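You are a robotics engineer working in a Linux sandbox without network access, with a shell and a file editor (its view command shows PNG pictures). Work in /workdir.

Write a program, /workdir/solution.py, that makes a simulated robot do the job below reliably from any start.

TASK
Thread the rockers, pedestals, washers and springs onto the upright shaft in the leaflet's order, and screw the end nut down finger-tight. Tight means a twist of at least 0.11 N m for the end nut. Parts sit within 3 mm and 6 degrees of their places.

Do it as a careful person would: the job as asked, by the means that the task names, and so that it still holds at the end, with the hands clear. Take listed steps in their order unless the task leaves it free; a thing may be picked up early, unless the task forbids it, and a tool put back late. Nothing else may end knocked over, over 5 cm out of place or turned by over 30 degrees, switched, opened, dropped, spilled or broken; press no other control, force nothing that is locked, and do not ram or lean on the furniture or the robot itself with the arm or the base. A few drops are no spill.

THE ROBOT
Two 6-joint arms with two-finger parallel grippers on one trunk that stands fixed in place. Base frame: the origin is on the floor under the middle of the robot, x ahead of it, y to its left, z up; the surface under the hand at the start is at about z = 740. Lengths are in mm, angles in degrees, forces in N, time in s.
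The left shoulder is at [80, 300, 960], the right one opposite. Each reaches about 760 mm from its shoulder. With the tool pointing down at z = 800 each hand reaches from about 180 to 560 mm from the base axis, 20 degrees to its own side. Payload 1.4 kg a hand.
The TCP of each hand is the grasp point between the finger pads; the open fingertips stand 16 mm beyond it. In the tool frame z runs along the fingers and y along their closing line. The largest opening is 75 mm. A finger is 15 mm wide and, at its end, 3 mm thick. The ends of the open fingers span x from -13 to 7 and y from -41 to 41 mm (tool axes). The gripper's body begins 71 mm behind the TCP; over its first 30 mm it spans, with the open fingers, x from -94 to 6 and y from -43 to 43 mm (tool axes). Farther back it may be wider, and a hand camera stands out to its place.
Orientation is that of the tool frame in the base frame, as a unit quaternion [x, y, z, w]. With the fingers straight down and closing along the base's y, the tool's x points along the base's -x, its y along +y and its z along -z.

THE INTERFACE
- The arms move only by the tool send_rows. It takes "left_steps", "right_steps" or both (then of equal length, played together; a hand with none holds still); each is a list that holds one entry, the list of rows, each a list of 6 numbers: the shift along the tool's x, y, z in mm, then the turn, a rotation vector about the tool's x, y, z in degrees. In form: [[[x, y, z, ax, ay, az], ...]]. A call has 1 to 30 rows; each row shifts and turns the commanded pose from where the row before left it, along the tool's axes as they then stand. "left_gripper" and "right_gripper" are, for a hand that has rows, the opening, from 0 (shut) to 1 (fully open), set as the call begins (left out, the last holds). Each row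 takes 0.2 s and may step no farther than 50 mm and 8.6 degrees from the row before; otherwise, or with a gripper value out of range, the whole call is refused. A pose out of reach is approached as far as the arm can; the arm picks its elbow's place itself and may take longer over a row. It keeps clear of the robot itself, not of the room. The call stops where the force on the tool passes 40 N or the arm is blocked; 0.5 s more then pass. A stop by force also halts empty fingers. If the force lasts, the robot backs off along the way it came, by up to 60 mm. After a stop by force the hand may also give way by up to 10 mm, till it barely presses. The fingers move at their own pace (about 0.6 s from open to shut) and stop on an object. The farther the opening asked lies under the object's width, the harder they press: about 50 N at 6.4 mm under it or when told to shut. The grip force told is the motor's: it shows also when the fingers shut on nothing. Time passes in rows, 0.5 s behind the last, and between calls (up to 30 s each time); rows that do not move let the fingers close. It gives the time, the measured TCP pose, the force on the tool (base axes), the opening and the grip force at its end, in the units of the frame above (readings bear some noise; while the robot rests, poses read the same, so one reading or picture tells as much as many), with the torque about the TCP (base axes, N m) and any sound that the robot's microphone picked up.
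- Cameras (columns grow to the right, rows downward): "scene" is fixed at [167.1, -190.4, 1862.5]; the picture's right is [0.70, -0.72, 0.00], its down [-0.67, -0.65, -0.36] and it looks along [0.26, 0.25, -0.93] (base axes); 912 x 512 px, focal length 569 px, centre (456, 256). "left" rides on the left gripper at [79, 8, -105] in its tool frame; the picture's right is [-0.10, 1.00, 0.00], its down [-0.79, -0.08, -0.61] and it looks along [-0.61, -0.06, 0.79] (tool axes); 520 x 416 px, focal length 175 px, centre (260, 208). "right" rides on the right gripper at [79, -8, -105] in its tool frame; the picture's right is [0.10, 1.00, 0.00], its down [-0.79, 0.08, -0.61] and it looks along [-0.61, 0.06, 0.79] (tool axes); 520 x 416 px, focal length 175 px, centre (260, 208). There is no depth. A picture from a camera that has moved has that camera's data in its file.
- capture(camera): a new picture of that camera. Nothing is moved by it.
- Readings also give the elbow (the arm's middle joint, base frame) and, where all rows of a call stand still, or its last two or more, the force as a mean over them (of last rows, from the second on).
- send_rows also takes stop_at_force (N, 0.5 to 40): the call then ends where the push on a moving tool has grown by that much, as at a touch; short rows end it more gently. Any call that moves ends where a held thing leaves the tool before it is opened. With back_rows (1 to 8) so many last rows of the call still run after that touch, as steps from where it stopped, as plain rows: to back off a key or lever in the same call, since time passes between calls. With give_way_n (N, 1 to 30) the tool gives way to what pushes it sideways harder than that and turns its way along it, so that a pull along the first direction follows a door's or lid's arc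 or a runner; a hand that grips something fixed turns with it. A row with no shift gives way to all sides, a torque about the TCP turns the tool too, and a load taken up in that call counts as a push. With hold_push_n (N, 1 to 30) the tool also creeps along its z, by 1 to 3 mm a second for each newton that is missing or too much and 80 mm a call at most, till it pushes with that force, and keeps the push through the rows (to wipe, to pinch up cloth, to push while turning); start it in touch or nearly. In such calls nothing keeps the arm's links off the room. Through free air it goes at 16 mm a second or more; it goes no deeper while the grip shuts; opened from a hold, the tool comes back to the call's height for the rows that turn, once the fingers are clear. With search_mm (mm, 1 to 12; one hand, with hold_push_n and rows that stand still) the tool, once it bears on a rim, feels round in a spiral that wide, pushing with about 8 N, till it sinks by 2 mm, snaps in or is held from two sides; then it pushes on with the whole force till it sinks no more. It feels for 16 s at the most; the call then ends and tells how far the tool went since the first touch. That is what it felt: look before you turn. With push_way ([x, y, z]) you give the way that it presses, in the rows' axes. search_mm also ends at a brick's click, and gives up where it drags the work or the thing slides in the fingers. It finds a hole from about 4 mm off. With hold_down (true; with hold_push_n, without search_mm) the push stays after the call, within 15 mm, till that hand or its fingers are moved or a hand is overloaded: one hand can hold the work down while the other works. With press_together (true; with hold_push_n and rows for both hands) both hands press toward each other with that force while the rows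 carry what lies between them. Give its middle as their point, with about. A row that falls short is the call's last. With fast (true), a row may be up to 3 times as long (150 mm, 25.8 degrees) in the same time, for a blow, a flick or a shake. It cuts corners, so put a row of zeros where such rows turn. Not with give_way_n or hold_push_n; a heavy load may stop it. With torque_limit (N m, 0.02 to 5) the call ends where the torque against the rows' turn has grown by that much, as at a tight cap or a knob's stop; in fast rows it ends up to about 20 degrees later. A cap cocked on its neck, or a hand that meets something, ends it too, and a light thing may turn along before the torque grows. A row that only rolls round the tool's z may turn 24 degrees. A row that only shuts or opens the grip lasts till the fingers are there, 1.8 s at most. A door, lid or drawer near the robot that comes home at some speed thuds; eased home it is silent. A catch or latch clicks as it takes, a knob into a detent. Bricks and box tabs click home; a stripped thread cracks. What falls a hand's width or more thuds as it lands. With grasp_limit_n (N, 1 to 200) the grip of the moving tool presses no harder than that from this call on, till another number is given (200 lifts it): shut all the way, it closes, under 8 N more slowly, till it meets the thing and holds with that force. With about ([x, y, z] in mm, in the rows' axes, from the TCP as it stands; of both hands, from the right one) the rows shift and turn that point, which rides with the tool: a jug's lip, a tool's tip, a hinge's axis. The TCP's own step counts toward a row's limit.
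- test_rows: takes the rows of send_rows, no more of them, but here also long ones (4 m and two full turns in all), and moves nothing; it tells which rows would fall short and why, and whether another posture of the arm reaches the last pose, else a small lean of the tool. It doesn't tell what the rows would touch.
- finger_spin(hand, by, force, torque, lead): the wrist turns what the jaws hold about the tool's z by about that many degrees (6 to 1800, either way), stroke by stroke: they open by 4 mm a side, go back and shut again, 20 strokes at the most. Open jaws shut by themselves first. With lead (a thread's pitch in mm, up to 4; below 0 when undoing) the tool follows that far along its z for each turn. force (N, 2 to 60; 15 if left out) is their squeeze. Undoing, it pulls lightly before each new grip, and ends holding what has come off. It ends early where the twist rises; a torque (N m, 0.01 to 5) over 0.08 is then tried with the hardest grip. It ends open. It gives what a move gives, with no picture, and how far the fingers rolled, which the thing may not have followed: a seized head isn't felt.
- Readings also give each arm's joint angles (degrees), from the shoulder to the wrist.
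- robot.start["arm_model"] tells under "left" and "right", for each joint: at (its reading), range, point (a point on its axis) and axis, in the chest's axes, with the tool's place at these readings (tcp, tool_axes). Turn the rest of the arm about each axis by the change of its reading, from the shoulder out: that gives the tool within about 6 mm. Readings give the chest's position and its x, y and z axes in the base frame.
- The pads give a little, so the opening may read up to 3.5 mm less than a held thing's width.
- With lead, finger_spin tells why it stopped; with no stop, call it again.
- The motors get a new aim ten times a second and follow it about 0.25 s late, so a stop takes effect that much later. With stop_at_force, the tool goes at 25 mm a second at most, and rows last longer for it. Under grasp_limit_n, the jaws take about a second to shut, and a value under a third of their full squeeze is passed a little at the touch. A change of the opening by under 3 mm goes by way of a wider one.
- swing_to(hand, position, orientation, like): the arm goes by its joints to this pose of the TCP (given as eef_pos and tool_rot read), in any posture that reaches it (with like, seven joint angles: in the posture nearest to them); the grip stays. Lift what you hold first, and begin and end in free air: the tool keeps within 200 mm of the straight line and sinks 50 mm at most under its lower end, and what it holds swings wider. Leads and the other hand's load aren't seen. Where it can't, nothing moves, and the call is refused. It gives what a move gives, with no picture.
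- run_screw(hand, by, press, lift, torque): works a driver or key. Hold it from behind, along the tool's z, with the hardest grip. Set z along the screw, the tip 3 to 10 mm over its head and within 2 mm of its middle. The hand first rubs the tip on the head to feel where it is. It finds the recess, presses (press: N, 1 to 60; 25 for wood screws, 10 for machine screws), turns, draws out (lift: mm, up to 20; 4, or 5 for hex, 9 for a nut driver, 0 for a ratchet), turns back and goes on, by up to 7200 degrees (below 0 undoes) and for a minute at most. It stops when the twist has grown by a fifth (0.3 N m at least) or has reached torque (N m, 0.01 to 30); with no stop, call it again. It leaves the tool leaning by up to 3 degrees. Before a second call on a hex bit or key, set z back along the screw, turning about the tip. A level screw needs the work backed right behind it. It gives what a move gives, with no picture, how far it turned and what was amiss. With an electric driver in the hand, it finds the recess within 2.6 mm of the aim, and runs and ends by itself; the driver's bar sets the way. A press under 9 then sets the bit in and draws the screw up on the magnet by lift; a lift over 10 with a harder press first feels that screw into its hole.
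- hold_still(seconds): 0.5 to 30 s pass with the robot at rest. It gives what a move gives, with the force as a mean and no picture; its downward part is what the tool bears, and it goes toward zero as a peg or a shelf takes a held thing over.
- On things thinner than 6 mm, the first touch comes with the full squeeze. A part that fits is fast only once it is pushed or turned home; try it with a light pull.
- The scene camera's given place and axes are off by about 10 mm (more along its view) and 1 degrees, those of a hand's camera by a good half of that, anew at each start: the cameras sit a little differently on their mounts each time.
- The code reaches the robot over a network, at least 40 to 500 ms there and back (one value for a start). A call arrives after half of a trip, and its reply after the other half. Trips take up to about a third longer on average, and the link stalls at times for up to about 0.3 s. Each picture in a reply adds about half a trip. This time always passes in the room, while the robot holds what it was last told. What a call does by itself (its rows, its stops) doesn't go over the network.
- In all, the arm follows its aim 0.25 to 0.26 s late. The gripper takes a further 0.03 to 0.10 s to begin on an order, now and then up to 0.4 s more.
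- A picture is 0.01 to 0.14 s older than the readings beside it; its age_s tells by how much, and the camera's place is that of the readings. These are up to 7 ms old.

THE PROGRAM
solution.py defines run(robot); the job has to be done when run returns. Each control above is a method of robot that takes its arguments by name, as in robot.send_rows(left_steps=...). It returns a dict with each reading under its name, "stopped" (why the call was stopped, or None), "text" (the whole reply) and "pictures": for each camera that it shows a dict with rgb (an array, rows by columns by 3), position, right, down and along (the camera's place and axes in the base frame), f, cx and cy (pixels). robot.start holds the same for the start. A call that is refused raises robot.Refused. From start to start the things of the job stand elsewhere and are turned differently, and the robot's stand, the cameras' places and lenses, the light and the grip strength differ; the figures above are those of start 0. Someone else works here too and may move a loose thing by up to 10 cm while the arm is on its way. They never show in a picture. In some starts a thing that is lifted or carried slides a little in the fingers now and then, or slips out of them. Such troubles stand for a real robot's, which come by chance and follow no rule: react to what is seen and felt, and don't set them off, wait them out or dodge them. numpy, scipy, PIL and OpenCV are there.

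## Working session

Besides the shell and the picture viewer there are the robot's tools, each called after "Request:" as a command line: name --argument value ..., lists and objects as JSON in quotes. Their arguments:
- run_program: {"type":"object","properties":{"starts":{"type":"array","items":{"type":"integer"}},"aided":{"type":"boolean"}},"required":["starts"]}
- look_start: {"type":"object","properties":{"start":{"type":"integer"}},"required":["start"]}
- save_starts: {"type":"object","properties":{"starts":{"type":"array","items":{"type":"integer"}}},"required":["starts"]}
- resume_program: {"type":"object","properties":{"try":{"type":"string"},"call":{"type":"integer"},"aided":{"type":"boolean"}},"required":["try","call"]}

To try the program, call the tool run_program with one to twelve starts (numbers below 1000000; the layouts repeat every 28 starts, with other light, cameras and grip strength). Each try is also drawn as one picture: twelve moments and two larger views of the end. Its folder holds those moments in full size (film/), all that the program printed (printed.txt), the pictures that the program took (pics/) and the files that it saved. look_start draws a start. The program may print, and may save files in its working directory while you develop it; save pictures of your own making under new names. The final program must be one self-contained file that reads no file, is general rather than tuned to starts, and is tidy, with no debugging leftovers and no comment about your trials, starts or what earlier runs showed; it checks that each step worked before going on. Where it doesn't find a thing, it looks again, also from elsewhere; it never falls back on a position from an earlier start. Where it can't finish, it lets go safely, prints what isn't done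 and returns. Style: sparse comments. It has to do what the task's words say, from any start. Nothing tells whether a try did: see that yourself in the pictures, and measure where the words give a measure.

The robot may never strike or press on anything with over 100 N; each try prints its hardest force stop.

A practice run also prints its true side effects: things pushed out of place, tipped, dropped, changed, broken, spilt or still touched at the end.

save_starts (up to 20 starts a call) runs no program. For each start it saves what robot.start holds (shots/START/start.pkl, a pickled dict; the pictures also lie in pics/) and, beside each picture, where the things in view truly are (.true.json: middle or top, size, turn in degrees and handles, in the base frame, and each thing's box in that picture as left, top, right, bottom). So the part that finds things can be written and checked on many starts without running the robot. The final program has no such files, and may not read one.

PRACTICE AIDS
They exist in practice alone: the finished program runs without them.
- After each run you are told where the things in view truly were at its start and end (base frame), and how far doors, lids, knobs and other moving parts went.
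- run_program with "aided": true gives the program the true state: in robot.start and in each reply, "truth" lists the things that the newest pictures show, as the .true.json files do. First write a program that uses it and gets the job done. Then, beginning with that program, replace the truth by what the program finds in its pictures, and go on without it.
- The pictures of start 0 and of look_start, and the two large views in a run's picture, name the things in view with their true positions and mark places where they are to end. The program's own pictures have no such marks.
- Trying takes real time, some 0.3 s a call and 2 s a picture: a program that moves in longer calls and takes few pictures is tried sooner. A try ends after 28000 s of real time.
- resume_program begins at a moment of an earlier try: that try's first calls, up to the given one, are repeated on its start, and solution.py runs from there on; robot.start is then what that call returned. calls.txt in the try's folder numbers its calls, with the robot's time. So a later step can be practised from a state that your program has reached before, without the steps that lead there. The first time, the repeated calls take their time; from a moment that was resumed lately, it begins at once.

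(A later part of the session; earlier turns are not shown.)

```bash
cd /workdir; cat src/g_plan.py; cat dev/lib.py dev/wrap.py dev/out.py; ls dev runs
```

```text
# ---------------------------------------------------------------- grasps and plans

HOVER = 75.0
OVER_TIP = TIP + 18
PIVOT_HEIGHT = SHOULDER - 34
LEANING = (40, 44, 48, 50, 52, 56)
STEEP = (0, 15, 30)


@dataclass(frozen=True)
class Grasp:
    """Where the pads meet a part, and the hand's heading, both in the part's frame."""
    centre: tuple
    heading: float
    width: float
    tips: float
    tilts: tuple = STEEP + LEANING
    threads: bool = True
    cost: float = 0.0

    @property
    def opening(self):
        return self.width + 14 if self.width else 0

    def pose(self, t, yaw, tilt):
        """The tool's pose on a level part, with the fingertips as far over its underside as `tips` says."""
        heading, lean = yaw + self.heading, np.radians(tilt)
        rise = self.tips + np.maximum(14 * np.cos(lean) + 6 * np.sin(lean), 15 * np.cos(lean))
        p = t + yawed(yaw) @ [*self.centre, 0] + np.multiply.outer(rise, UP)
        return p - 0.11 * np.asarray(tilt)[..., None] * forward(heading), tool(heading, tilt)

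    def clearing_tilt(self, z, tilt):
        """The least tilt from this one on that keeps the gripper's body off the shaft, with the part at this height."""
        tilts = np.arange(tilt, 70, 0.5)
        p, R = self.pose(z * UP, np.full(len(tilts), -self.heading), tilts)
        face = p[:, None] + np.linspace([0, 0, -64.5], [-94, 0, -64.5], 20) @ np.swapaxes(R, 1, 2)
        return tilts[((face[..., 0] < -15.5) | (face[..., 2] > TIP + 12)).all(1).argmax()]


def pedestal_grasps(length):
    grasps = [Grasp((0, -25.5), 90, 54, 4.5), Grasp((0, -25.5), 270, 54, 4.5, threads=False, cost=2),
              Grasp((0, -2), 270, 32, 4.5, threads=False), Grasp((0, -2), 90, 32, 4.5, (0, 15), False, 1)]
    if length < 60:
        grasps += [Grasp((0, -7.5), heading, length, 4.5, threads=False, cost=2) for heading in (0, 180)]
    return grasps


GRASPS = {
    "rocker": [Grasp((0, 0), end + skew, 30, 4.8, cost=abs(skew) / 8) for end in (0, 180) for skew in range(-20, 21, 10)],
    "pedestal": pedestal_grasps(47),
    "oil pedestal": pedestal_grasps(67),
    "spring": [Grasp((0, 0), heading, 26, 6.5) for heading in range(-180, 180, 15)],
    "washer": [Grasp((0, 0), heading, 32, -4.6) for heading in range(-180, 180, 15)],
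    "nut": [Grasp((0, 0), heading, 19, 5.6) for heading in range(-180, 180, 60)],
}


@dataclass
class Plan:
    score: float
    arm: Arm
    grasp: Grasp
    tilt: float
    goal: tuple = None

    def pose(self, thing):
        return self.grasp.pose(thing.t, yaw_of(thing.R), self.tilt)


def best(plans):
    return max(plans, key=lambda plan: plan.score, default=None)


class Planner:
    """Chooses how to take a part: straight to the shaft, or first to a better place on the table."""

    def __init__(self, bench):
        self.bench = bench

    @property
    def target_yaw(self):
        return wrap(yaw_of(self.bench.fixture.R), 180) - 90

    def rate(self, arm, p, R, width, skip, lifts=(0, 25, HOVER)):
        """How comfortably the hand can come down to these poses; minus infinity where it can't."""
        joints = [arm.solve(p + lift * UP, R) for lift in lifts]
        margin = np.min([arm.margin(q) for q in joints], 0)
        usable = margin > 2
        gap = np.zeros(len(p))
        if usable.any():
            gap[usable] = np.min([self.bench.clearance(arm, q[usable], width, skip, landing=True) for q in joints], 0)
        return np.where(usable & (gap > 2.5), np.minimum(margin, 16) + 1.5 * np.minimum(gap, 10) - 31, -np.inf)

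    @property
    def turning_height(self):
        return min(self.bench.top + 16, SHOULDER - 7)

    def at_shaft(self, arm, grasp, yaws, z, tilt):
        bench = self.bench
        p, R = grasp.pose(bench.on_axis(z), yaws, tilt)
        return self.rate(arm, p, R, grasp.opening, [bench.fixture] + bench.stack, (0,))

    def shaft_yaws(self, arm, name, grasp, tilt):
        """A rating of this grasp at the shaft, and the part's best yaws over the tip and on the stack."""
        top, low = self.bench.top, self.turning_height
        yaws = arm.side * np.arange(-85.0, 26, 5) - grasp.heading
        ends = np.full(len(yaws), self.target_yaw) if SHAPES[name].period == 360 else yaws
        turns, steep = wrap(ends - yaws), grasp.clearing_tilt(top, tilt)
        if name == "nut":
            stages = [(yaws, OVER_TIP, tilt), (yaws, SHOULDER, tilt)]
        else:
            stages = [(yaws, OVER_TIP, tilt), (yaws, max(low, PIVOT_HEIGHT), tilt), (yaws, low, steep),
                      (ends - turns / 2, low, steep), (ends, low + 10, steep), (ends, top, steep)]
        rating = np.min([self.at_shaft(arm, grasp, *stage) for stage in stages], 0)
        # Only a round part can pivot between the pads.
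        usable = (np.abs(turns) < 60) & (steep == tilt or family(name) != "pedestal")
        rating = np.where(usable, rating - np.abs(turns) / 8, -np.inf)
        i = rating.argmax()
        return rating[i], (ends[i] - turns[i], ends[i])

    def holds(self, thing, threading):
        """The ways to take a thing where it lies."""
        plans = []
        for arm in self.bench.arms:
            for grasp in GRASPS[thing.name]:
                tilts = np.array(LEANING if threading else grasp.tilts, float)
                if grasp.threads or not threading:
                    p, R = grasp.pose(thing.t, np.full(len(tilts), yaw_of(thing.R)), tilts)
                    rating = self.rate(arm, p, R, grasp.opening, [thing])
                    plans += [Plan(score - grasp.cost, arm, grasp, tilt)
                              for score, tilt in zip(rating, tilts) if score > -np.inf]
        return plans

    def direct(self, thing):
        plans, at_shaft = [], {}
        for plan in self.holds(thing, True):
            key = plan.arm, plan.tilt, plan.grasp if thing.shape.period == 360 else None
            if key not in at_shaft:
                at_shaft[key] = self.shaft_yaws(plan.arm, thing.name, plan.grasp, plan.tilt)[0]
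            rating = at_shaft[key]
            if rating > -np.inf:
                score = plan.score + 0.6 * rating - 0.3 * abs(plan.tilt - 54)
                plans.append(replace(plan, score=score))
        return best(plans)

    def room(self, thing, spots):
        """How far these spots are from the table's edge and from all other things."""
        others = [other.shape.distance((spots + 5 * UP - other.t) @ other.R)
                  for other in self.bench.things if other is not thing]
        return np.min(others + [at_cells(self.bench.to_edge, spots) - 15], 0)

    def staging(self, thing):
        """Free places and turns on the table, rated by how well the part goes to the shaft from there."""
        x, y = grid(np.arange(320, 561, 40), np.arange(-360, 361, 40))
        spots = np.c_[x, y, np.full(len(x), TABLE)]
        spots = spots[self.room(thing, spots) > thing.shape.radius + 16]
        index, yaws = grid(np.arange(len(spots)), np.arange(0, max(thing.shape.period, 1), 15))
        places, scores = spots[index.astype(int)], np.full(len(yaws), -np.inf)
        for arm in self.bench.arms:
            for grasp in GRASPS[thing.name][::1 if thing.shape.period else 2]:
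                for tilt in (48, 52) if grasp.threads else ():
                    rating = self.shaft_yaws(arm, thing.name, grasp, tilt)[0]
                    if rating > -np.inf:
                        here = self.rate(arm, *grasp.pose(places, yaws, tilt), grasp.opening, [thing], (0, HOVER))
                        scores = np.maximum(scores, here + 0.6 * rating - grasp.cost)
                        break
        if np.isfinite(scores).any():
            off = np.abs(wrap(yaws[:, None] - np.unique(yaws[np.isfinite(scores)]))).min(1)
            scores = np.where(np.isfinite(scores), scores, -60 - off / 6 - norm(places[:, :2] - [400, 0]) / 15)
        return places, yaws, scores

    def restage(self, thing, holds=None):
        holds = holds or sorted(self.holds(thing, False), key=lambda plan: -plan.score)
        if not holds:
            return None
        places, yaws, scores = self.staging(thing)
        plans = []
        for plan in holds[:24]:
            p, R = plan.grasp.pose(places, yaws, plan.tilt)
            total = scores + self.rate(plan.arm, p, R, plan.grasp.opening, [thing], (0, HOVER))
            total -= norm(places - thing.t) / 80
            if np.isfinite(total).any():
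                i = total.argmax()
                plans.append(replace(plan, score=plan.score + total[i], goal=(places[i], yaws[i])))
        return best(plans)

    def drag(self, thing):
        """A pull along the table with the shut fingertips in the part's bore."""
        plans, others = [], [other for other in self.bench.things if other is not thing]
        for arm, heading, veer in product(self.bench.arms, range(-90, 91, 15), (-30, 0, 30)):
            grasp = Grasp((0, 0), heading - yaw_of(thing.R), 0, thing.shape.height - 9)
            tilts = np.array([20.0, 35, 50, 56, 62])
            p, R = grasp.pose(thing.t, np.full(len(tilts), yaw_of(thing.R)), tilts)
            pull = -90 * forward(heading + veer)
            rating = np.minimum(self.rate(arm, p, R, 0, [thing], (0, 45)), self.rate(arm, p + pull, R, 0, [thing], (0, 45)))
            if rating.max() > -np.inf:
                swept = np.vstack([thing.shape.points @ thing.R.T + thing.t + pull * share for share in (0.3, 0.6, 1)])
                gap = min(other.shape.distance((swept - other.t) @ other.R).min() for other in others)
                if at_cells(self.bench.to_edge, thing.t + pull) > 60:
                    score = rating.max() + 2 * min(gap, 12) - abs(veer) / 10
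                    plans.append(Plan(score, arm, grasp, tilts[rating.argmax()], pull))
        return best(plans)
import glob, pickle, json, time, sys, os
for _f in sorted(glob.glob('/workdir/src/*.py')): exec(compile(open(_f).read(), _f, 'exec'))
np.set_printoptions(precision=1, suppress=True, linewidth=200)
CENTRE = {'inlet rocker': [6, 2, 9], 'exhaust rocker': [6, 2, 9], 'plain pedestal': [0, -7.5, 11], 'oil-feed pedestal': [0, 2.5, 11], 'spacer spring': [0, 0, 12], 'thrust washer': [0, 0, 1], 'end nut': [0, 0, 7.5]}
TNAME = {'inlet rocker': 'rocker', 'exhaust rocker': 'rocker', 'plain pedestal': 'pedestal', 'oil-feed pedestal': 'oil pedestal', 'spacer spring': 'spring', 'thrust washer': 'washer', 'end nut': 'nut'}
def truth_pose(t):
    R = yawed(t['yaw']); return R, np.array(t['centre']) - R @ CENTRE[t['name']]
def pic_axes(pic): return Rotation.from_matrix(np.c_[pic['right'], pic['down'], pic['along']]).as_matrix()
def overlay(view, objs, k=1, box=None, gamma=0.8, blind=True):
    im = (255*(view.rgb[:, :, ::-1]/255.)**gamma).astype(np.uint8)
    if blind: im[view.blind, 0] = im[view.blind, 0]*.7+76
    x0, y0, x1, y1 = box or (0, 0, im.shape[1], im.shape[0])
    M = np.float32([[k, 0, -x0*k + (k-1)/2], [0, k, -y0*k + (k-1)/2]])
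    im = cv2.warpAffine(im, M, (int((x1-x0)*k), int((y1-y0)*k)), flags=cv2.INTER_CUBIC)
    for sh, R, t in objs:
        P, n = sh.edges(view, R, t, 1.5)
        if not len(P): continue
        uv, z = view.project(P @ R.T + t)
        for u in uv[(np.abs(uv) < 2000).all(1)]:
            cv2.circle(im, (int(((u[0]-x0)*k-.5)*8), int(((u[1]-y0)*k-.5)*8)), 6 if k > 1.5 else 2, (255, 255, 0), -1, cv2.LINE_AA, 3)
    return im
def label(im, s): im = np.ascontiguousarray(im); cv2.putText(im, s, (3, 13), 0, .45, (0, 0, 0), 3); cv2.putText(im, s, (3, 13), 0, .45, (0, 255, 255), 1); return im
def sheet(ims, n=None, path='/tmp/a.png'):
    h = max(i.shape[0] for i in ims); w = max(i.shape[1] for i in ims); n = n or max(1, 1600//w)
    ims = [np.pad(i, ((0, h-i.shape[0]), (0, w-i.shape[1]), (0, 0))) for i in ims]
    while len(ims) % n: ims.append(ims[0]*0)
    cv2.imwrite(path, np.vstack([np.hstack(ims[k:k+n]) for k in range(0, len(ims), n)]))
class End(BaseException): pass
def load(run):
    d = glob.glob(f'/workdir/runs/{run}*')[0] if not os.path.isdir(run) else run
    D = pickle.load(open(d + '/log.pkl', 'rb')); D['dir'] = d; return D
class Replay:
    class Refused(Exception): pass
    def __init__(s, run, upto=None):
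        s.D = load(run); s.start = s.D['start']; s.i = 0; s.upto = upto or len(s.D['log']); s.last = s.start
        s.files = sorted(f for f in glob.glob(s.D['dir'] + '/pics/*.png') if not os.path.basename(f).startswith('000_'))
        s.files.sort(key=lambda f: int(os.path.basename(f).split('_')[0])); s.k = 0
    def __getattr__(s, name):
        def call(**kw):
            if s.i >= s.upto: raise End()
            n, k, r = s.D['log'][s.i]; s.i += 1
            if n != name: raise End(f'call {s.i}: {name} instead of {n}')
            r = dict(r); r['pictures'] = {c: dict(p) for c, p in r['pictures'].items()}
            for c, p in r['pictures'].items(): p['rgb'] = cv2.imread(s.files[s.k])[:, :, ::-1].copy(); s.k += 1
            s.last = r; return r
        return call
def truths(D, upto=None):
    out = {}
    for r in [D['start']] + [e[2] for e in D['log'][:upto]]:
        for t in r.get('truth') or []:
            out[(t['name'], tuple(np.round(np.array(t['centre'])[:2] / 3)))] = t
    return list(out.values())
KIND = {'inlet rocker': 'inlet rocker', 'exhaust rocker': 'exhaust rocker', 'plain pedestal': 'plain pedestal', 'oil-feed pedestal': 'oil pedestal', 'spacer spring': 'spring', 'thrust washer': 'washer', 'end nut': 'nut'}
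def traced(run):
    D = load(run)
    if 'calls' not in D: D.update(pickle.load(open(D['dir'] + '/trace.pkl', 'rb'))); return D
    files = sorted((f for f in glob.glob(D['dir'] + '/pics/*.png') if not os.path.basename(f).startswith('000_')), key=lambda f: int(os.path.basename(f).split('_')[0]))
    for v in D['views'].values(): v['file'] = files[v['shot'] - 1] if 0 < v['shot'] <= len(files) else None
    return D
def tview(D, i):
    e = D['views'][i]; v = View(dict(rgb=cv2.imread(e['file'])[:, :, ::-1].copy(), f=e['f'], cx=260, cy=208), None, None)
    v.eye, v.R, v.tool = e['eye'], e['R'], e['tool']; v.blind = v.mask(make_hand(e['width']), *v.tool[::-1], 4); return v


# ---- dev wrapper: records every call and a trace for offline analysis
import pickle as _pickle, time as _time, traceback as _tb, inspect as _inspect, builtins as _b
class _Rec:
    def __init__(s, robot): s._r = robot; s.start = robot.start; s.Refused = robot.Refused; s.log = []; s.shots = 0
    def __getattr__(s, name):
        def call(**kw):
            r = getattr(s._r, name)(**kw)
            keep = dict(r); keep['pictures'] = {c: {k: v for k, v in p.items() if k != 'rgb'} for c, p in (r.get('pictures') or {}).items()}
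            s.log.append((name, kw, keep)); s.shots += len(keep['pictures'])
            heard = [l for l in r['text'].split('\n') if l.startswith('heard')]
            if heard or r.get('stopped'): print('  t=%s' % r.get('clock'), heard, (r.get('stopped') or '')[:150])
            return r
        return call
def run(robot):
    np.set_printoptions(precision=1, suppress=True, linewidth=200)
    rec = _Rec(robot); t0 = _time.process_time()
    calls, views, tracks, out = {}, {}, [], []
    def where():
        f = _inspect.currentframe().f_back.f_back; names = []
        while f and f.f_code.co_name != 'run':
            if f.f_code.co_name not in ('<listcomp>', 'send', '<genexpr>'): names.append(f.f_code.co_name)
            f = f.f_back
        return '>'.join(names[::-1])
    take, look, track = Arm.take, Arm.look, View.track
    def take2(a, r):
        take(a, r)
        if rec.log:
            L = job.load; p, R = a.pose
            calls[len(rec.log)] = dict(arm=a.name, pose=(p, R), q=a.joints, lag=a.aim[0] - a.reading[0], lagR=turn_of(a.aim[1] @ a.reading[1].T), where=where(), bias=a.bias.copy(),
                                       load=L and (L.kind, R @ L.R, p + R @ L.t), axis=job.bench.fixture and job.bench.fixture.t.copy())
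    def look2(a, picture=None):
        v = look(a, picture); v.call = len(rec.log)
        views[v.call] = dict(arm=a.name, eye=v.eye, R=v.R, tool=v.tool, f=v.f, width=a.width, where=where(), shot=rec.shots, errors=a.error.copy(), joints=v.joints,
                             things=[(x.name, x.R.copy(), x.t.copy(), x.kind) for x in job.bench.things + job.bench.stack], load=job.load and (job.load.name, job.load.R.copy(), job.load.t.copy())); return v
    def track2(v, name, R, t, *a, **k):
        s = track(v, name, R, t, *a, **k); w = _inspect.currentframe().f_back.f_code.co_name
        if w not in ('evidence', 'refine', '<listcomp>'): tracks.append(dict(call=v.call, name=name, R0=R.copy(), t0=t.copy(), R=s.R, t=s.t, support=s.support, n=0 if s.points is None else len(s.points), where=w, eye=v.eye, cam=v.R, tool=v.tool))
        return s
    Arm.take, Arm.look, View.track = take2, look2, track2
    globals()['print'] = lambda *a, **k: out.append((len(rec.log), ' '.join(map(str, a))))
    job = Job(rec)
    try: job.run()
    except Exception: out.append((len(rec.log), _tb.format_exc()[-700:])); _b.print(out[-1][1][-200:])
    b = job.bench
    _b.print('calls', len(rec.log), 'cpu %.0f' % (_time.process_time() - t0), 'stack', len(b.stack), 'troubles', sum('trouble' in s for _, s in out))
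    _pickle.dump(dict(start=robot.start, log=rec.log, calls=calls, views=views, tracks=tracks, out=out, errors=[a.error for a in b.arms],
                      fixture=b.fixture and (b.fixture.R, b.fixture.t), maps=(b.to_wall, b.to_edge)), open('log.pkl', 'wb'))
# prints the program's messages:  python3 dev/out.py RUN...
import pickle, sys, glob
for run in sys.argv[1:]:
    D = pickle.load(open(glob.glob(f'/workdir/runs/{run}*')[0] + '/log.pkl' if not glob.glob(f'/workdir/runs/{run}') else f'/workdir/runs/{run}/log.pkl', 'rb')); print('==', run); last = None
    ev = [(k, s[:int(__import__("os").environ.get("W", 110))] if "Traceback" not in s and "File" not in s else s[-200:]) for k, s in D['out']]
    for k, s in ev:
        if s != last: print(k, s)
        last = s
dev:
base0.py
base1.py
base2.py
cal1.py
dbg.py
exp1.py
exp2.py
geo.py
insp.py
kin.py
ld.py
lg.py
lib.py
out.py
pic.py
picks.py
pl.py
slides.py
src_015
src_017
sv.py
texts.py
tl.py
tr.py
truecam.py
vis.py
wrap.py
yaws.py

runs:
003_start1
004_start1
005_start1
006_start1
006_start11
007_start1
008_start1
009_start1
010_start1
011_start1
012_start1
012_start2
012_start3
013_start0
014_start14
014_start18
014_start3
014_start5
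014_start7
014_start9
015_start11
015_start5
015_start9
016_start0
016_start11
016_start5
016_start9
017_start0
017_start11
018_start1
018_start11
018_start15
018_start19
```

```bash
cd /workdir; sed -i 's|d = glob.glob(f./workdir/runs/{run}\*.)\[0\] if not os.path.isdir(run) else run|d = run if os.path.isdir(run) else f"/workdir/runs/{run}" if os.path.isdir(f"/workdir/runs/{run}") else glob.glob(f"/workdir/runs/{run}*")[0]|' dev/lib.py; grep -n "def load" -A2 dev/lib.py; W=120 python3 dev/out.py 018_start1 018_start11; cat dev/lg.py
```

```text
29:def load(run):
30-    d = run if os.path.isdir(run) else f"/workdir/runs/{run}" if os.path.isdir(f"/workdir/runs/{run}") else glob.glob(f"/workdir/runs/{run}*")[0]
31-    D = pickle.load(open(d + '/log.pkl', 'rb')); D['dir'] = d; return D
== 018_start1
83 direct inlet rocker [313.3  44.8 740. ] right 180 52.0 -4
94   seen [ 0.  -0.1]
98   low 1013.0
100   feel 2.3 7.1 z1013.0
102   feel 4.5 3.7 z1012.5
105   press 989.1 [-2.4  0.3] [-0.5 -2.4  0. ]
109   pivot 60.5 60.0
111   seat 0.8
115 inlet rocker s0.80 [ 0.8 -0.1  0.4] -1.8
115 direct washer [ 444.5 -198.2  756. ] right -60 52.0 -8
124   seen [ 0.  -0.3]
128   low 1014.7
130   feel 4.5 4.5 z1015.8
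132   feel 5.1 3.8 z1017.2
136   press 994.6 [-0.   0.3] [-0.3  0.   0. ]
139   pivot 60.5 60.1
141   seat 5.8
145 washer s0.92 [0.5 0.3 0.8] -124.7
145 direct spring [ 589.4 -156.9  740. ] right 60 52.0 -1
153   seen [-0.   0.1]
155   low 1015.1
157   feel 6.6 3.9 z1017.6
159   feel 4.9 4.9 z1016.5
162   press 995.4 [1.3 0.1] [0.1 1.3 0. ]
166   pivot 60.5 60.1
170   seat 4.3
174 spring s0.92 [-0.5  0.7 -0.1] 115.2
174 direct nut [ 492.8 -435.8  740. ] right 0 52.0 -1
182   seen [ 0. -0.]
189   flange 17.6 z1022.0
193   hop [0, 0] 1026.0 [0.1 1.2 0. ]
195   feel 0.9 1.9 z1021.5
197   feel 0.3 0.5 z1021.2
209   nut s0.62 1022.0 [  -0.1    0.6 1020. ] [ 0.5 -3.6  0.9]
213   stroke 9.0 [19.0, 19.0, 19.0] 1020.0 [-2.1  0.9  0.6]
219   stroke 9.0 [18.9, 18.9, 18.9] 1019.7 [-3.1  1.2  0. ]
224   stroke 9.0 [18.7, 18.7, 18.7] 1019.5 [-2.9  1.2  0.9]
229   stroke 9.0 [18.5, 18.5, 18.5] 1019.2 [-0.5  1.7 -0.1]
234   stroke 9.0 [18.9, 18.9, 18.9] 1019.0 [-2.1  1.9  1.4]
237   nut s0.59 1018.7 [  -0.2    0.4 1020.7] [ 1.  -3.7 -1.2]
242   stroke 9.0 [18.7, 18.7, 18.7] 1020.7 [-1.3  2.  -1.8]
249   stroke 9.0 [18.7, 18.7, 18.7] 1020.5 [-1.1  1.7  2.4]
254   stroke 9.0 [18.4, 18.4, 18.4] 1020.2 [-2.1  0.9  0.5]
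260   stroke 9.0 [18.4, 18.4, 18.4] 1020.0 [-1.4  1.4  1.2]
265   stroke 9.0 [18.6, 18.6, 18.6] 1019.7 [-1.8  1.2  0.4]
268   nut s0.66 1019.5 [  -0.3    0.3 1017.4] [ 0.2 -3.1  0.3]
271   stroke 9.0 [24.2, 24.1] 1017.4 [-1.2 -0.1  3.9]
277   stroke 9.0 [21.0, 18.4, 18.4] 1017.2 [-3.2  0.4 -0.4]
282   stroke 9.0 [18.6, 18.6, 18.6] 1016.9 [-2.1  1.6  0.8]
287   stroke 9.0 [18.4, 18.4, 18.4] 1016.7 [-1.3  1.3 -0.1]
292   stroke 9.0 [18.4, 18.4, 18.3] 1016.4 [-3.   1.1  0.1]
295   nut s0.69 1016.2 [  -0.3    0.6 1018.9] [ 0.9 -3.6 -0.9]
299   stroke 9.0 [18.5, 18.5, 18.5] 1018.9 [-1.   1.4 -2.4]
306   stroke 9.0 [18.7, 18.7, 18.7] 1018.6 [-1.1  1.6  1.4]
312   stroke 9.0 [18.6, 18.6, 18.6] 1018.4 [-1.9  1.8 -0.4]
317   stroke 9.0 [18.7, 18.7, 18.7] 1018.1 [-1.9  1.1  0.6]
322   stroke 9.0 [18.6, 18.6, 18.6] 1017.9 [-1.6  1.6 -0.3]
325   nut s0.62 1017.6 [  -0.2    0.3 1017.1] [ 1.1 -3.7 -1.3]
328   stroke 9.0 [18.6, 18.6, 18.6] 1017.1 [-0.9  1.9  0.3]
333   stroke 9.0 [18.5, 18.5, 18.5] 1016.9 [-0.7  2.4  0.5]
338   stroke 9.0 [19.0, 19.0, 19.0] 1016.6 [-1.9  1.6  2.4]
343   stroke 9.0 [18.6, 18.6, 18.6] 1016.4 [-1.4  1.7  0.9]
348   stroke 9.0 [18.8, 18.8, 18.8] 1016.1 [-2.2  1.9  1.2]
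351   nut s0.63 1015.9 [  -0.1   -0.1 1014.6] [ 0.5 -3.   0.1]
356   stroke 9.0 [18.5, 18.5, 18.5] 1014.6 [-0.9  2.   0.5]
362   stroke 9.0 [23.1, 19.8, 18.7] 1014.3 [-2.4  2.2  1.3]
367   stroke 9.0 [18.6, 18.6, 18.6] 1014.1 [-0.3  2.  -0.1]
374   stroke 9.0 [18.4, 18.4, 18.4, 18.4, 18.4] 1013.8 [-1.3  2.1  1.3]
381   stroke 9.0 [18.6, 18.6, 18.6, 18.6, 18.6] 1013.6 [-1.3  1.7  1.3]
384   nut s0.85 1013.3 [  -0.2   -0.7 1014.5] [ 1.2 -3.5  0.6]
387   stroke 9.0 [18.8, 18.8, 18.8] 1014.5 [-1.7  1.8  2.2]
392   stroke 9.0 [18.6, 18.6, 18.6] 1014.2 [-2.   3.5  1.9]
399   stroke 9.0 [18.7, 18.7, 18.7, 18.7, 18.7] 1014.0 [-1.5  2.8  0.8]
406   stroke 9.0 [18.5, 18.5, 18.5, 18.5, 18.5] 1013.7 [-0.6  2.8  2.3]
415   stroke 9.0 [18.5, 18.5, 18.5, 18.5, 18.5] 1013.5 [-0.5  1.8  0.3]
419   nut s0.75 1013.2 [  -0.4   -0.7 1013.4] [ 0.3 -3.   0.3]
424   stroke 9.0 [18.7, 19.0, 19.0, 19.0, 19.0] 1013.4 [-2.   1.   0.1]
433   stroke 9.0 [18.8, 18.8, 18.8, 18.8, 18.9] 1013.2 [-0.7  1.6  0.7]
439   stroke 9.0 [18.8, 19.6, 21.2] 1012.9 [0.2 2.6 2.2]
444   stroke 25.0 [19.0, 19.1, 20.6] 1012.7 [0.2 2.2 2.1]
447   nut s0.67 1012.7 [  -0.5    0.5 1011.4] [ 1.  -3.7  0.5]
== 018_start11
49 direct inlet rocker [355.7  90.  740. ] right 180 52.0 -4
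59   seen [-0.  -0.4]
63   low 1013.4
65   feel 3.9 1.5 z1011.8
67   feel -0.2 3.7 z1013.9
69   press 1012.5 [ 1.2 -2.3] [2.4 1.  0. ]
71   low 1014.4
73   feel 2.5 2.8 z1013.3
75   feel 2.4 1.8 z1013.9
77   press 999.3 [ 1.1 -2. ] [2.1 0.9 0. ]
81   pivot 60.5 60.0
83   seat 3.5
87 inlet rocker s0.79 [-0.   0.2  0.8] 1.5
87 direct washer [ 445.5 -302.1  756. ] right 75 52.0 -8
95   seen [ 0. -0.]
97   low 1015.8
99   feel 5.4 3.5 z1014.7
101   feel 2.5 5.9 z1018.3
104   press 994.7 [ 1.  -1.7] [1.8 0.8 0. ]
107   pivot 60.5 59.8
109   seat 5.5
113 washer s0.94 [ 0.3 -0.   0.8] 99.9
113 direct spring [ 533.8 -214.6  740. ] right 90 52.0 -1
122   seen [-0.  -0.6]
126   low 1016.1
128   feel 5.5 4.5 z1015.0
130   feel 5.2 4.6 z1017.8
132   press 997.1 [ 0.5 -0.3] [0.3 0.5 0. ]
135   pivot 60.5 59.8
137   seat 1.5
141 spring s0.89 [ 0.5  0.6 -0.4] 84.9
141 direct nut [ 323.8 -399.5  740. ] right 0 44.0 -3
149   seen [ 0.  -0.1]
154   flange 17.7 z1015.2
158   hop [0, 0] 1024.5 [0.4 1.2 0. ]
160   feel 0.3 1.0 z1020.8
162   feel -0.4 0.8 z1020.3
173   nut s0.93 1022.0 [   0.3    1.  1020.5] [ 0.2 -2.9  0.2]
176   stroke 9.0 [18.8, 18.8, 18.8] 1020.5 [-2.2  2.   1.2]
182   stroke 9.0 [18.3, 18.3, 18.3] 1020.2 [-1.9  2.   1.2]
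187   stroke 9.0 [18.7, 18.7, 18.7] 1020.0 [-1.7  3.   1. ]
192   stroke 9.0 [18.3, 18.5, 18.5] 1019.7 [-1.9  2.6  1.1]
197   stroke 9.0 [18.6, 18.6, 18.6] 1019.5 [-2.8  3.1  1.3]
200   nut s0.91 1019.2 [  -0.1    0.3 1021.4] [ 1.3 -3.  -1.4]
205   stroke 9.0 [18.7, 18.7, 18.7] 1021.4 [-2.   2.6  1.2]
210   stroke 9.0 [18.8, 18.7, 18.5] 1021.2 [-1.8  2.4  1.7]
215   stroke 9.0 [18.5, 18.5, 18.5] 1020.9 [-1.6  3.   1.2]
222   stroke 9.0 [18.7, 18.7, 18.7] 1020.7 [-1.8  2.5 -1.9]
228   stroke 9.0 [18.7, 18.7, 18.7] 1020.4 [-2.   2.6  1. ]
231   nut s0.72 1020.2 [   0.1    0.2 1020.3] [ 0.4 -1.6  0.5]
234   stroke 9.0 [18.4, 18.4, 18.4] 1020.3 [-2.   2.6  1.1]
239   stroke 9.0 [18.9, 18.9, 18.9] 1020.1 [-1.2  3.   0.3]
244   stroke 9.0 [18.5, 18.5, 18.5] 1019.8 [-1.8  2.5  0.2]
249   stroke 9.0 [18.5, 18.5, 18.5] 1019.6 [-2.   2.8  0.8]
254   stroke 9.0 [18.7, 18.7, 18.7] 1019.3 [-1.7  2.7  2.2]
257   nut s0.70 1019.1 [   0.    -0.1 1021.1] [ 1.4 -3.3 -1.4]
262   stroke 9.0 [18.8, 18.8, 18.8] 1021.1 [-1.7  2.4  1.8]
267   stroke 9.0 [18.6, 18.6, 18.6] 1020.8 [-1.8  2.8  3.6]
272   stroke 9.0 [18.7, 18.8, 18.7] 1020.6 [-1.6  2.7  2.3]
277   stroke 9.0 [18.5, 18.5, 18.5] 1020.3 [-2.3  4.4  2.3]
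282   stroke 9.0 [18.9, 18.9, 18.9] 1020.1 [-1.2  3.8  1.5]
285   nut s0.87 1019.8 [  -0.2    1.  1016.9] [ 1.7 -3.2 -1.7]
290   stroke 9.0 [18.7, 18.7, 18.7] 1016.9 [-0.6  3.   0. ]
295   stroke 9.0 [18.8, 18.8, 18.8] 1016.7 [-2.3  1.9 -0.6]
300   stroke 9.0 [18.7, 18.7, 18.7] 1016.4 [-1.9  2.2 -1.1]
305   stroke 9.0 [18.7, 18.7, 18.7] 1016.2 [-2.2  1.9 -1.7]
311   stroke 9.0 [19.0, 19.0, 19.0] 1015.9 [-2.3  2.1  0.9]
314   nut s0.72 1015.7 [   0.2   -0.6 1016.8] [ 1.3 -3.2 -1.5]
317   stroke 9.0 [18.7, 18.7, 18.7] 1016.8 [-1.9  2.1  2.1]
322   stroke 9.0 [18.8, 18.8, 18.8] 1016.5 [-1.4  2.6 -0. ]
327   stroke 9.0 [18.8, 18.8, 18.8] 1016.3 [-1.8  2.6  0. ]
332   stroke 9.0 [18.6, 18.6, 18.6] 1016.0 [-1.1  2.8  0.5]
337   stroke 9.0 [18.7, 18.7, 18.7] 1015.8 [-1.1  3.2  0.4]
340   nut s0.85 1015.5 [  -0.2    1.1 1011.7] [ 0.9 -2.3  1.4]
343   stroke 9.0 [23.3, 23.3] 1012.0 [-0.1  1.4  1.7]
352   stroke 25.0 [20.3, 20.0, 18.5, 18.4, 18.4, 18.4] 1012.0 [-1.8  2.6  0.5]
360   stroke 25.0 [18.6, 18.6, 18.6, 18.6, 18.6, 18.6] 1012.0 [-3.2  1.5  0.4]
368   stroke 25.0 [18.4, 18.4, 18.4, 18.4, 18.4, 18.4] 1012.0 [-2.3  1.8  0.8]
376   stroke 25.0 [18.5, 18.6, 18.6, 18.6, 18.6, 18.6] 1012.0 [-1.8  2.3  0.5]
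379   nut s0.72 1012.0 [   0.1   -0.7 1011.3] [ 1.4 -3.  -0. ]
# python3 dev/lg.py RUN from to
exec(open('/workdir/dev/lib.py').read())
D = traced(sys.argv[1]); print('fixture', D['fixture'][1])
for a, b in zip(sys.argv[2::2], sys.argv[3::2]):
  for i in range(int(a), int(b) + 1):
    n, kw, r = D['log'][i - 1]
    if i in D['calls']:
        c = D['calls'][i]; h = c['arm']; p, R = c['pose']
        print(i, h[0], c['where'].split('>', 1)[-1][-24:], len(kw.get(h + '_steps', [[]])[0]), p, 'h%.0f t%.0f' % (heading_of(R), tilt_of(R)), 'lag', c['lag'], 'F', np.round(r[h + '_contact_force']).astype(int), 'T%.1f' % norm(np.array(r[h + '_wrist_torque'])), 'w', r[h + '_gripper_width'], (r['stopped'] or '')[:22])
    else: print(i, n, *['| %s %s s%.2f n%d d%s r%s' % (t['where'], t['name'], t['support'], t['n'], t['t'] - t['t0'], turn_of(t['R'] @ t['R0'].T)) for t in D['tracks'] if t['call'] == i][:3])
    for k, s in D['out']:
        if k == i: print('   >>', s[:100])
```

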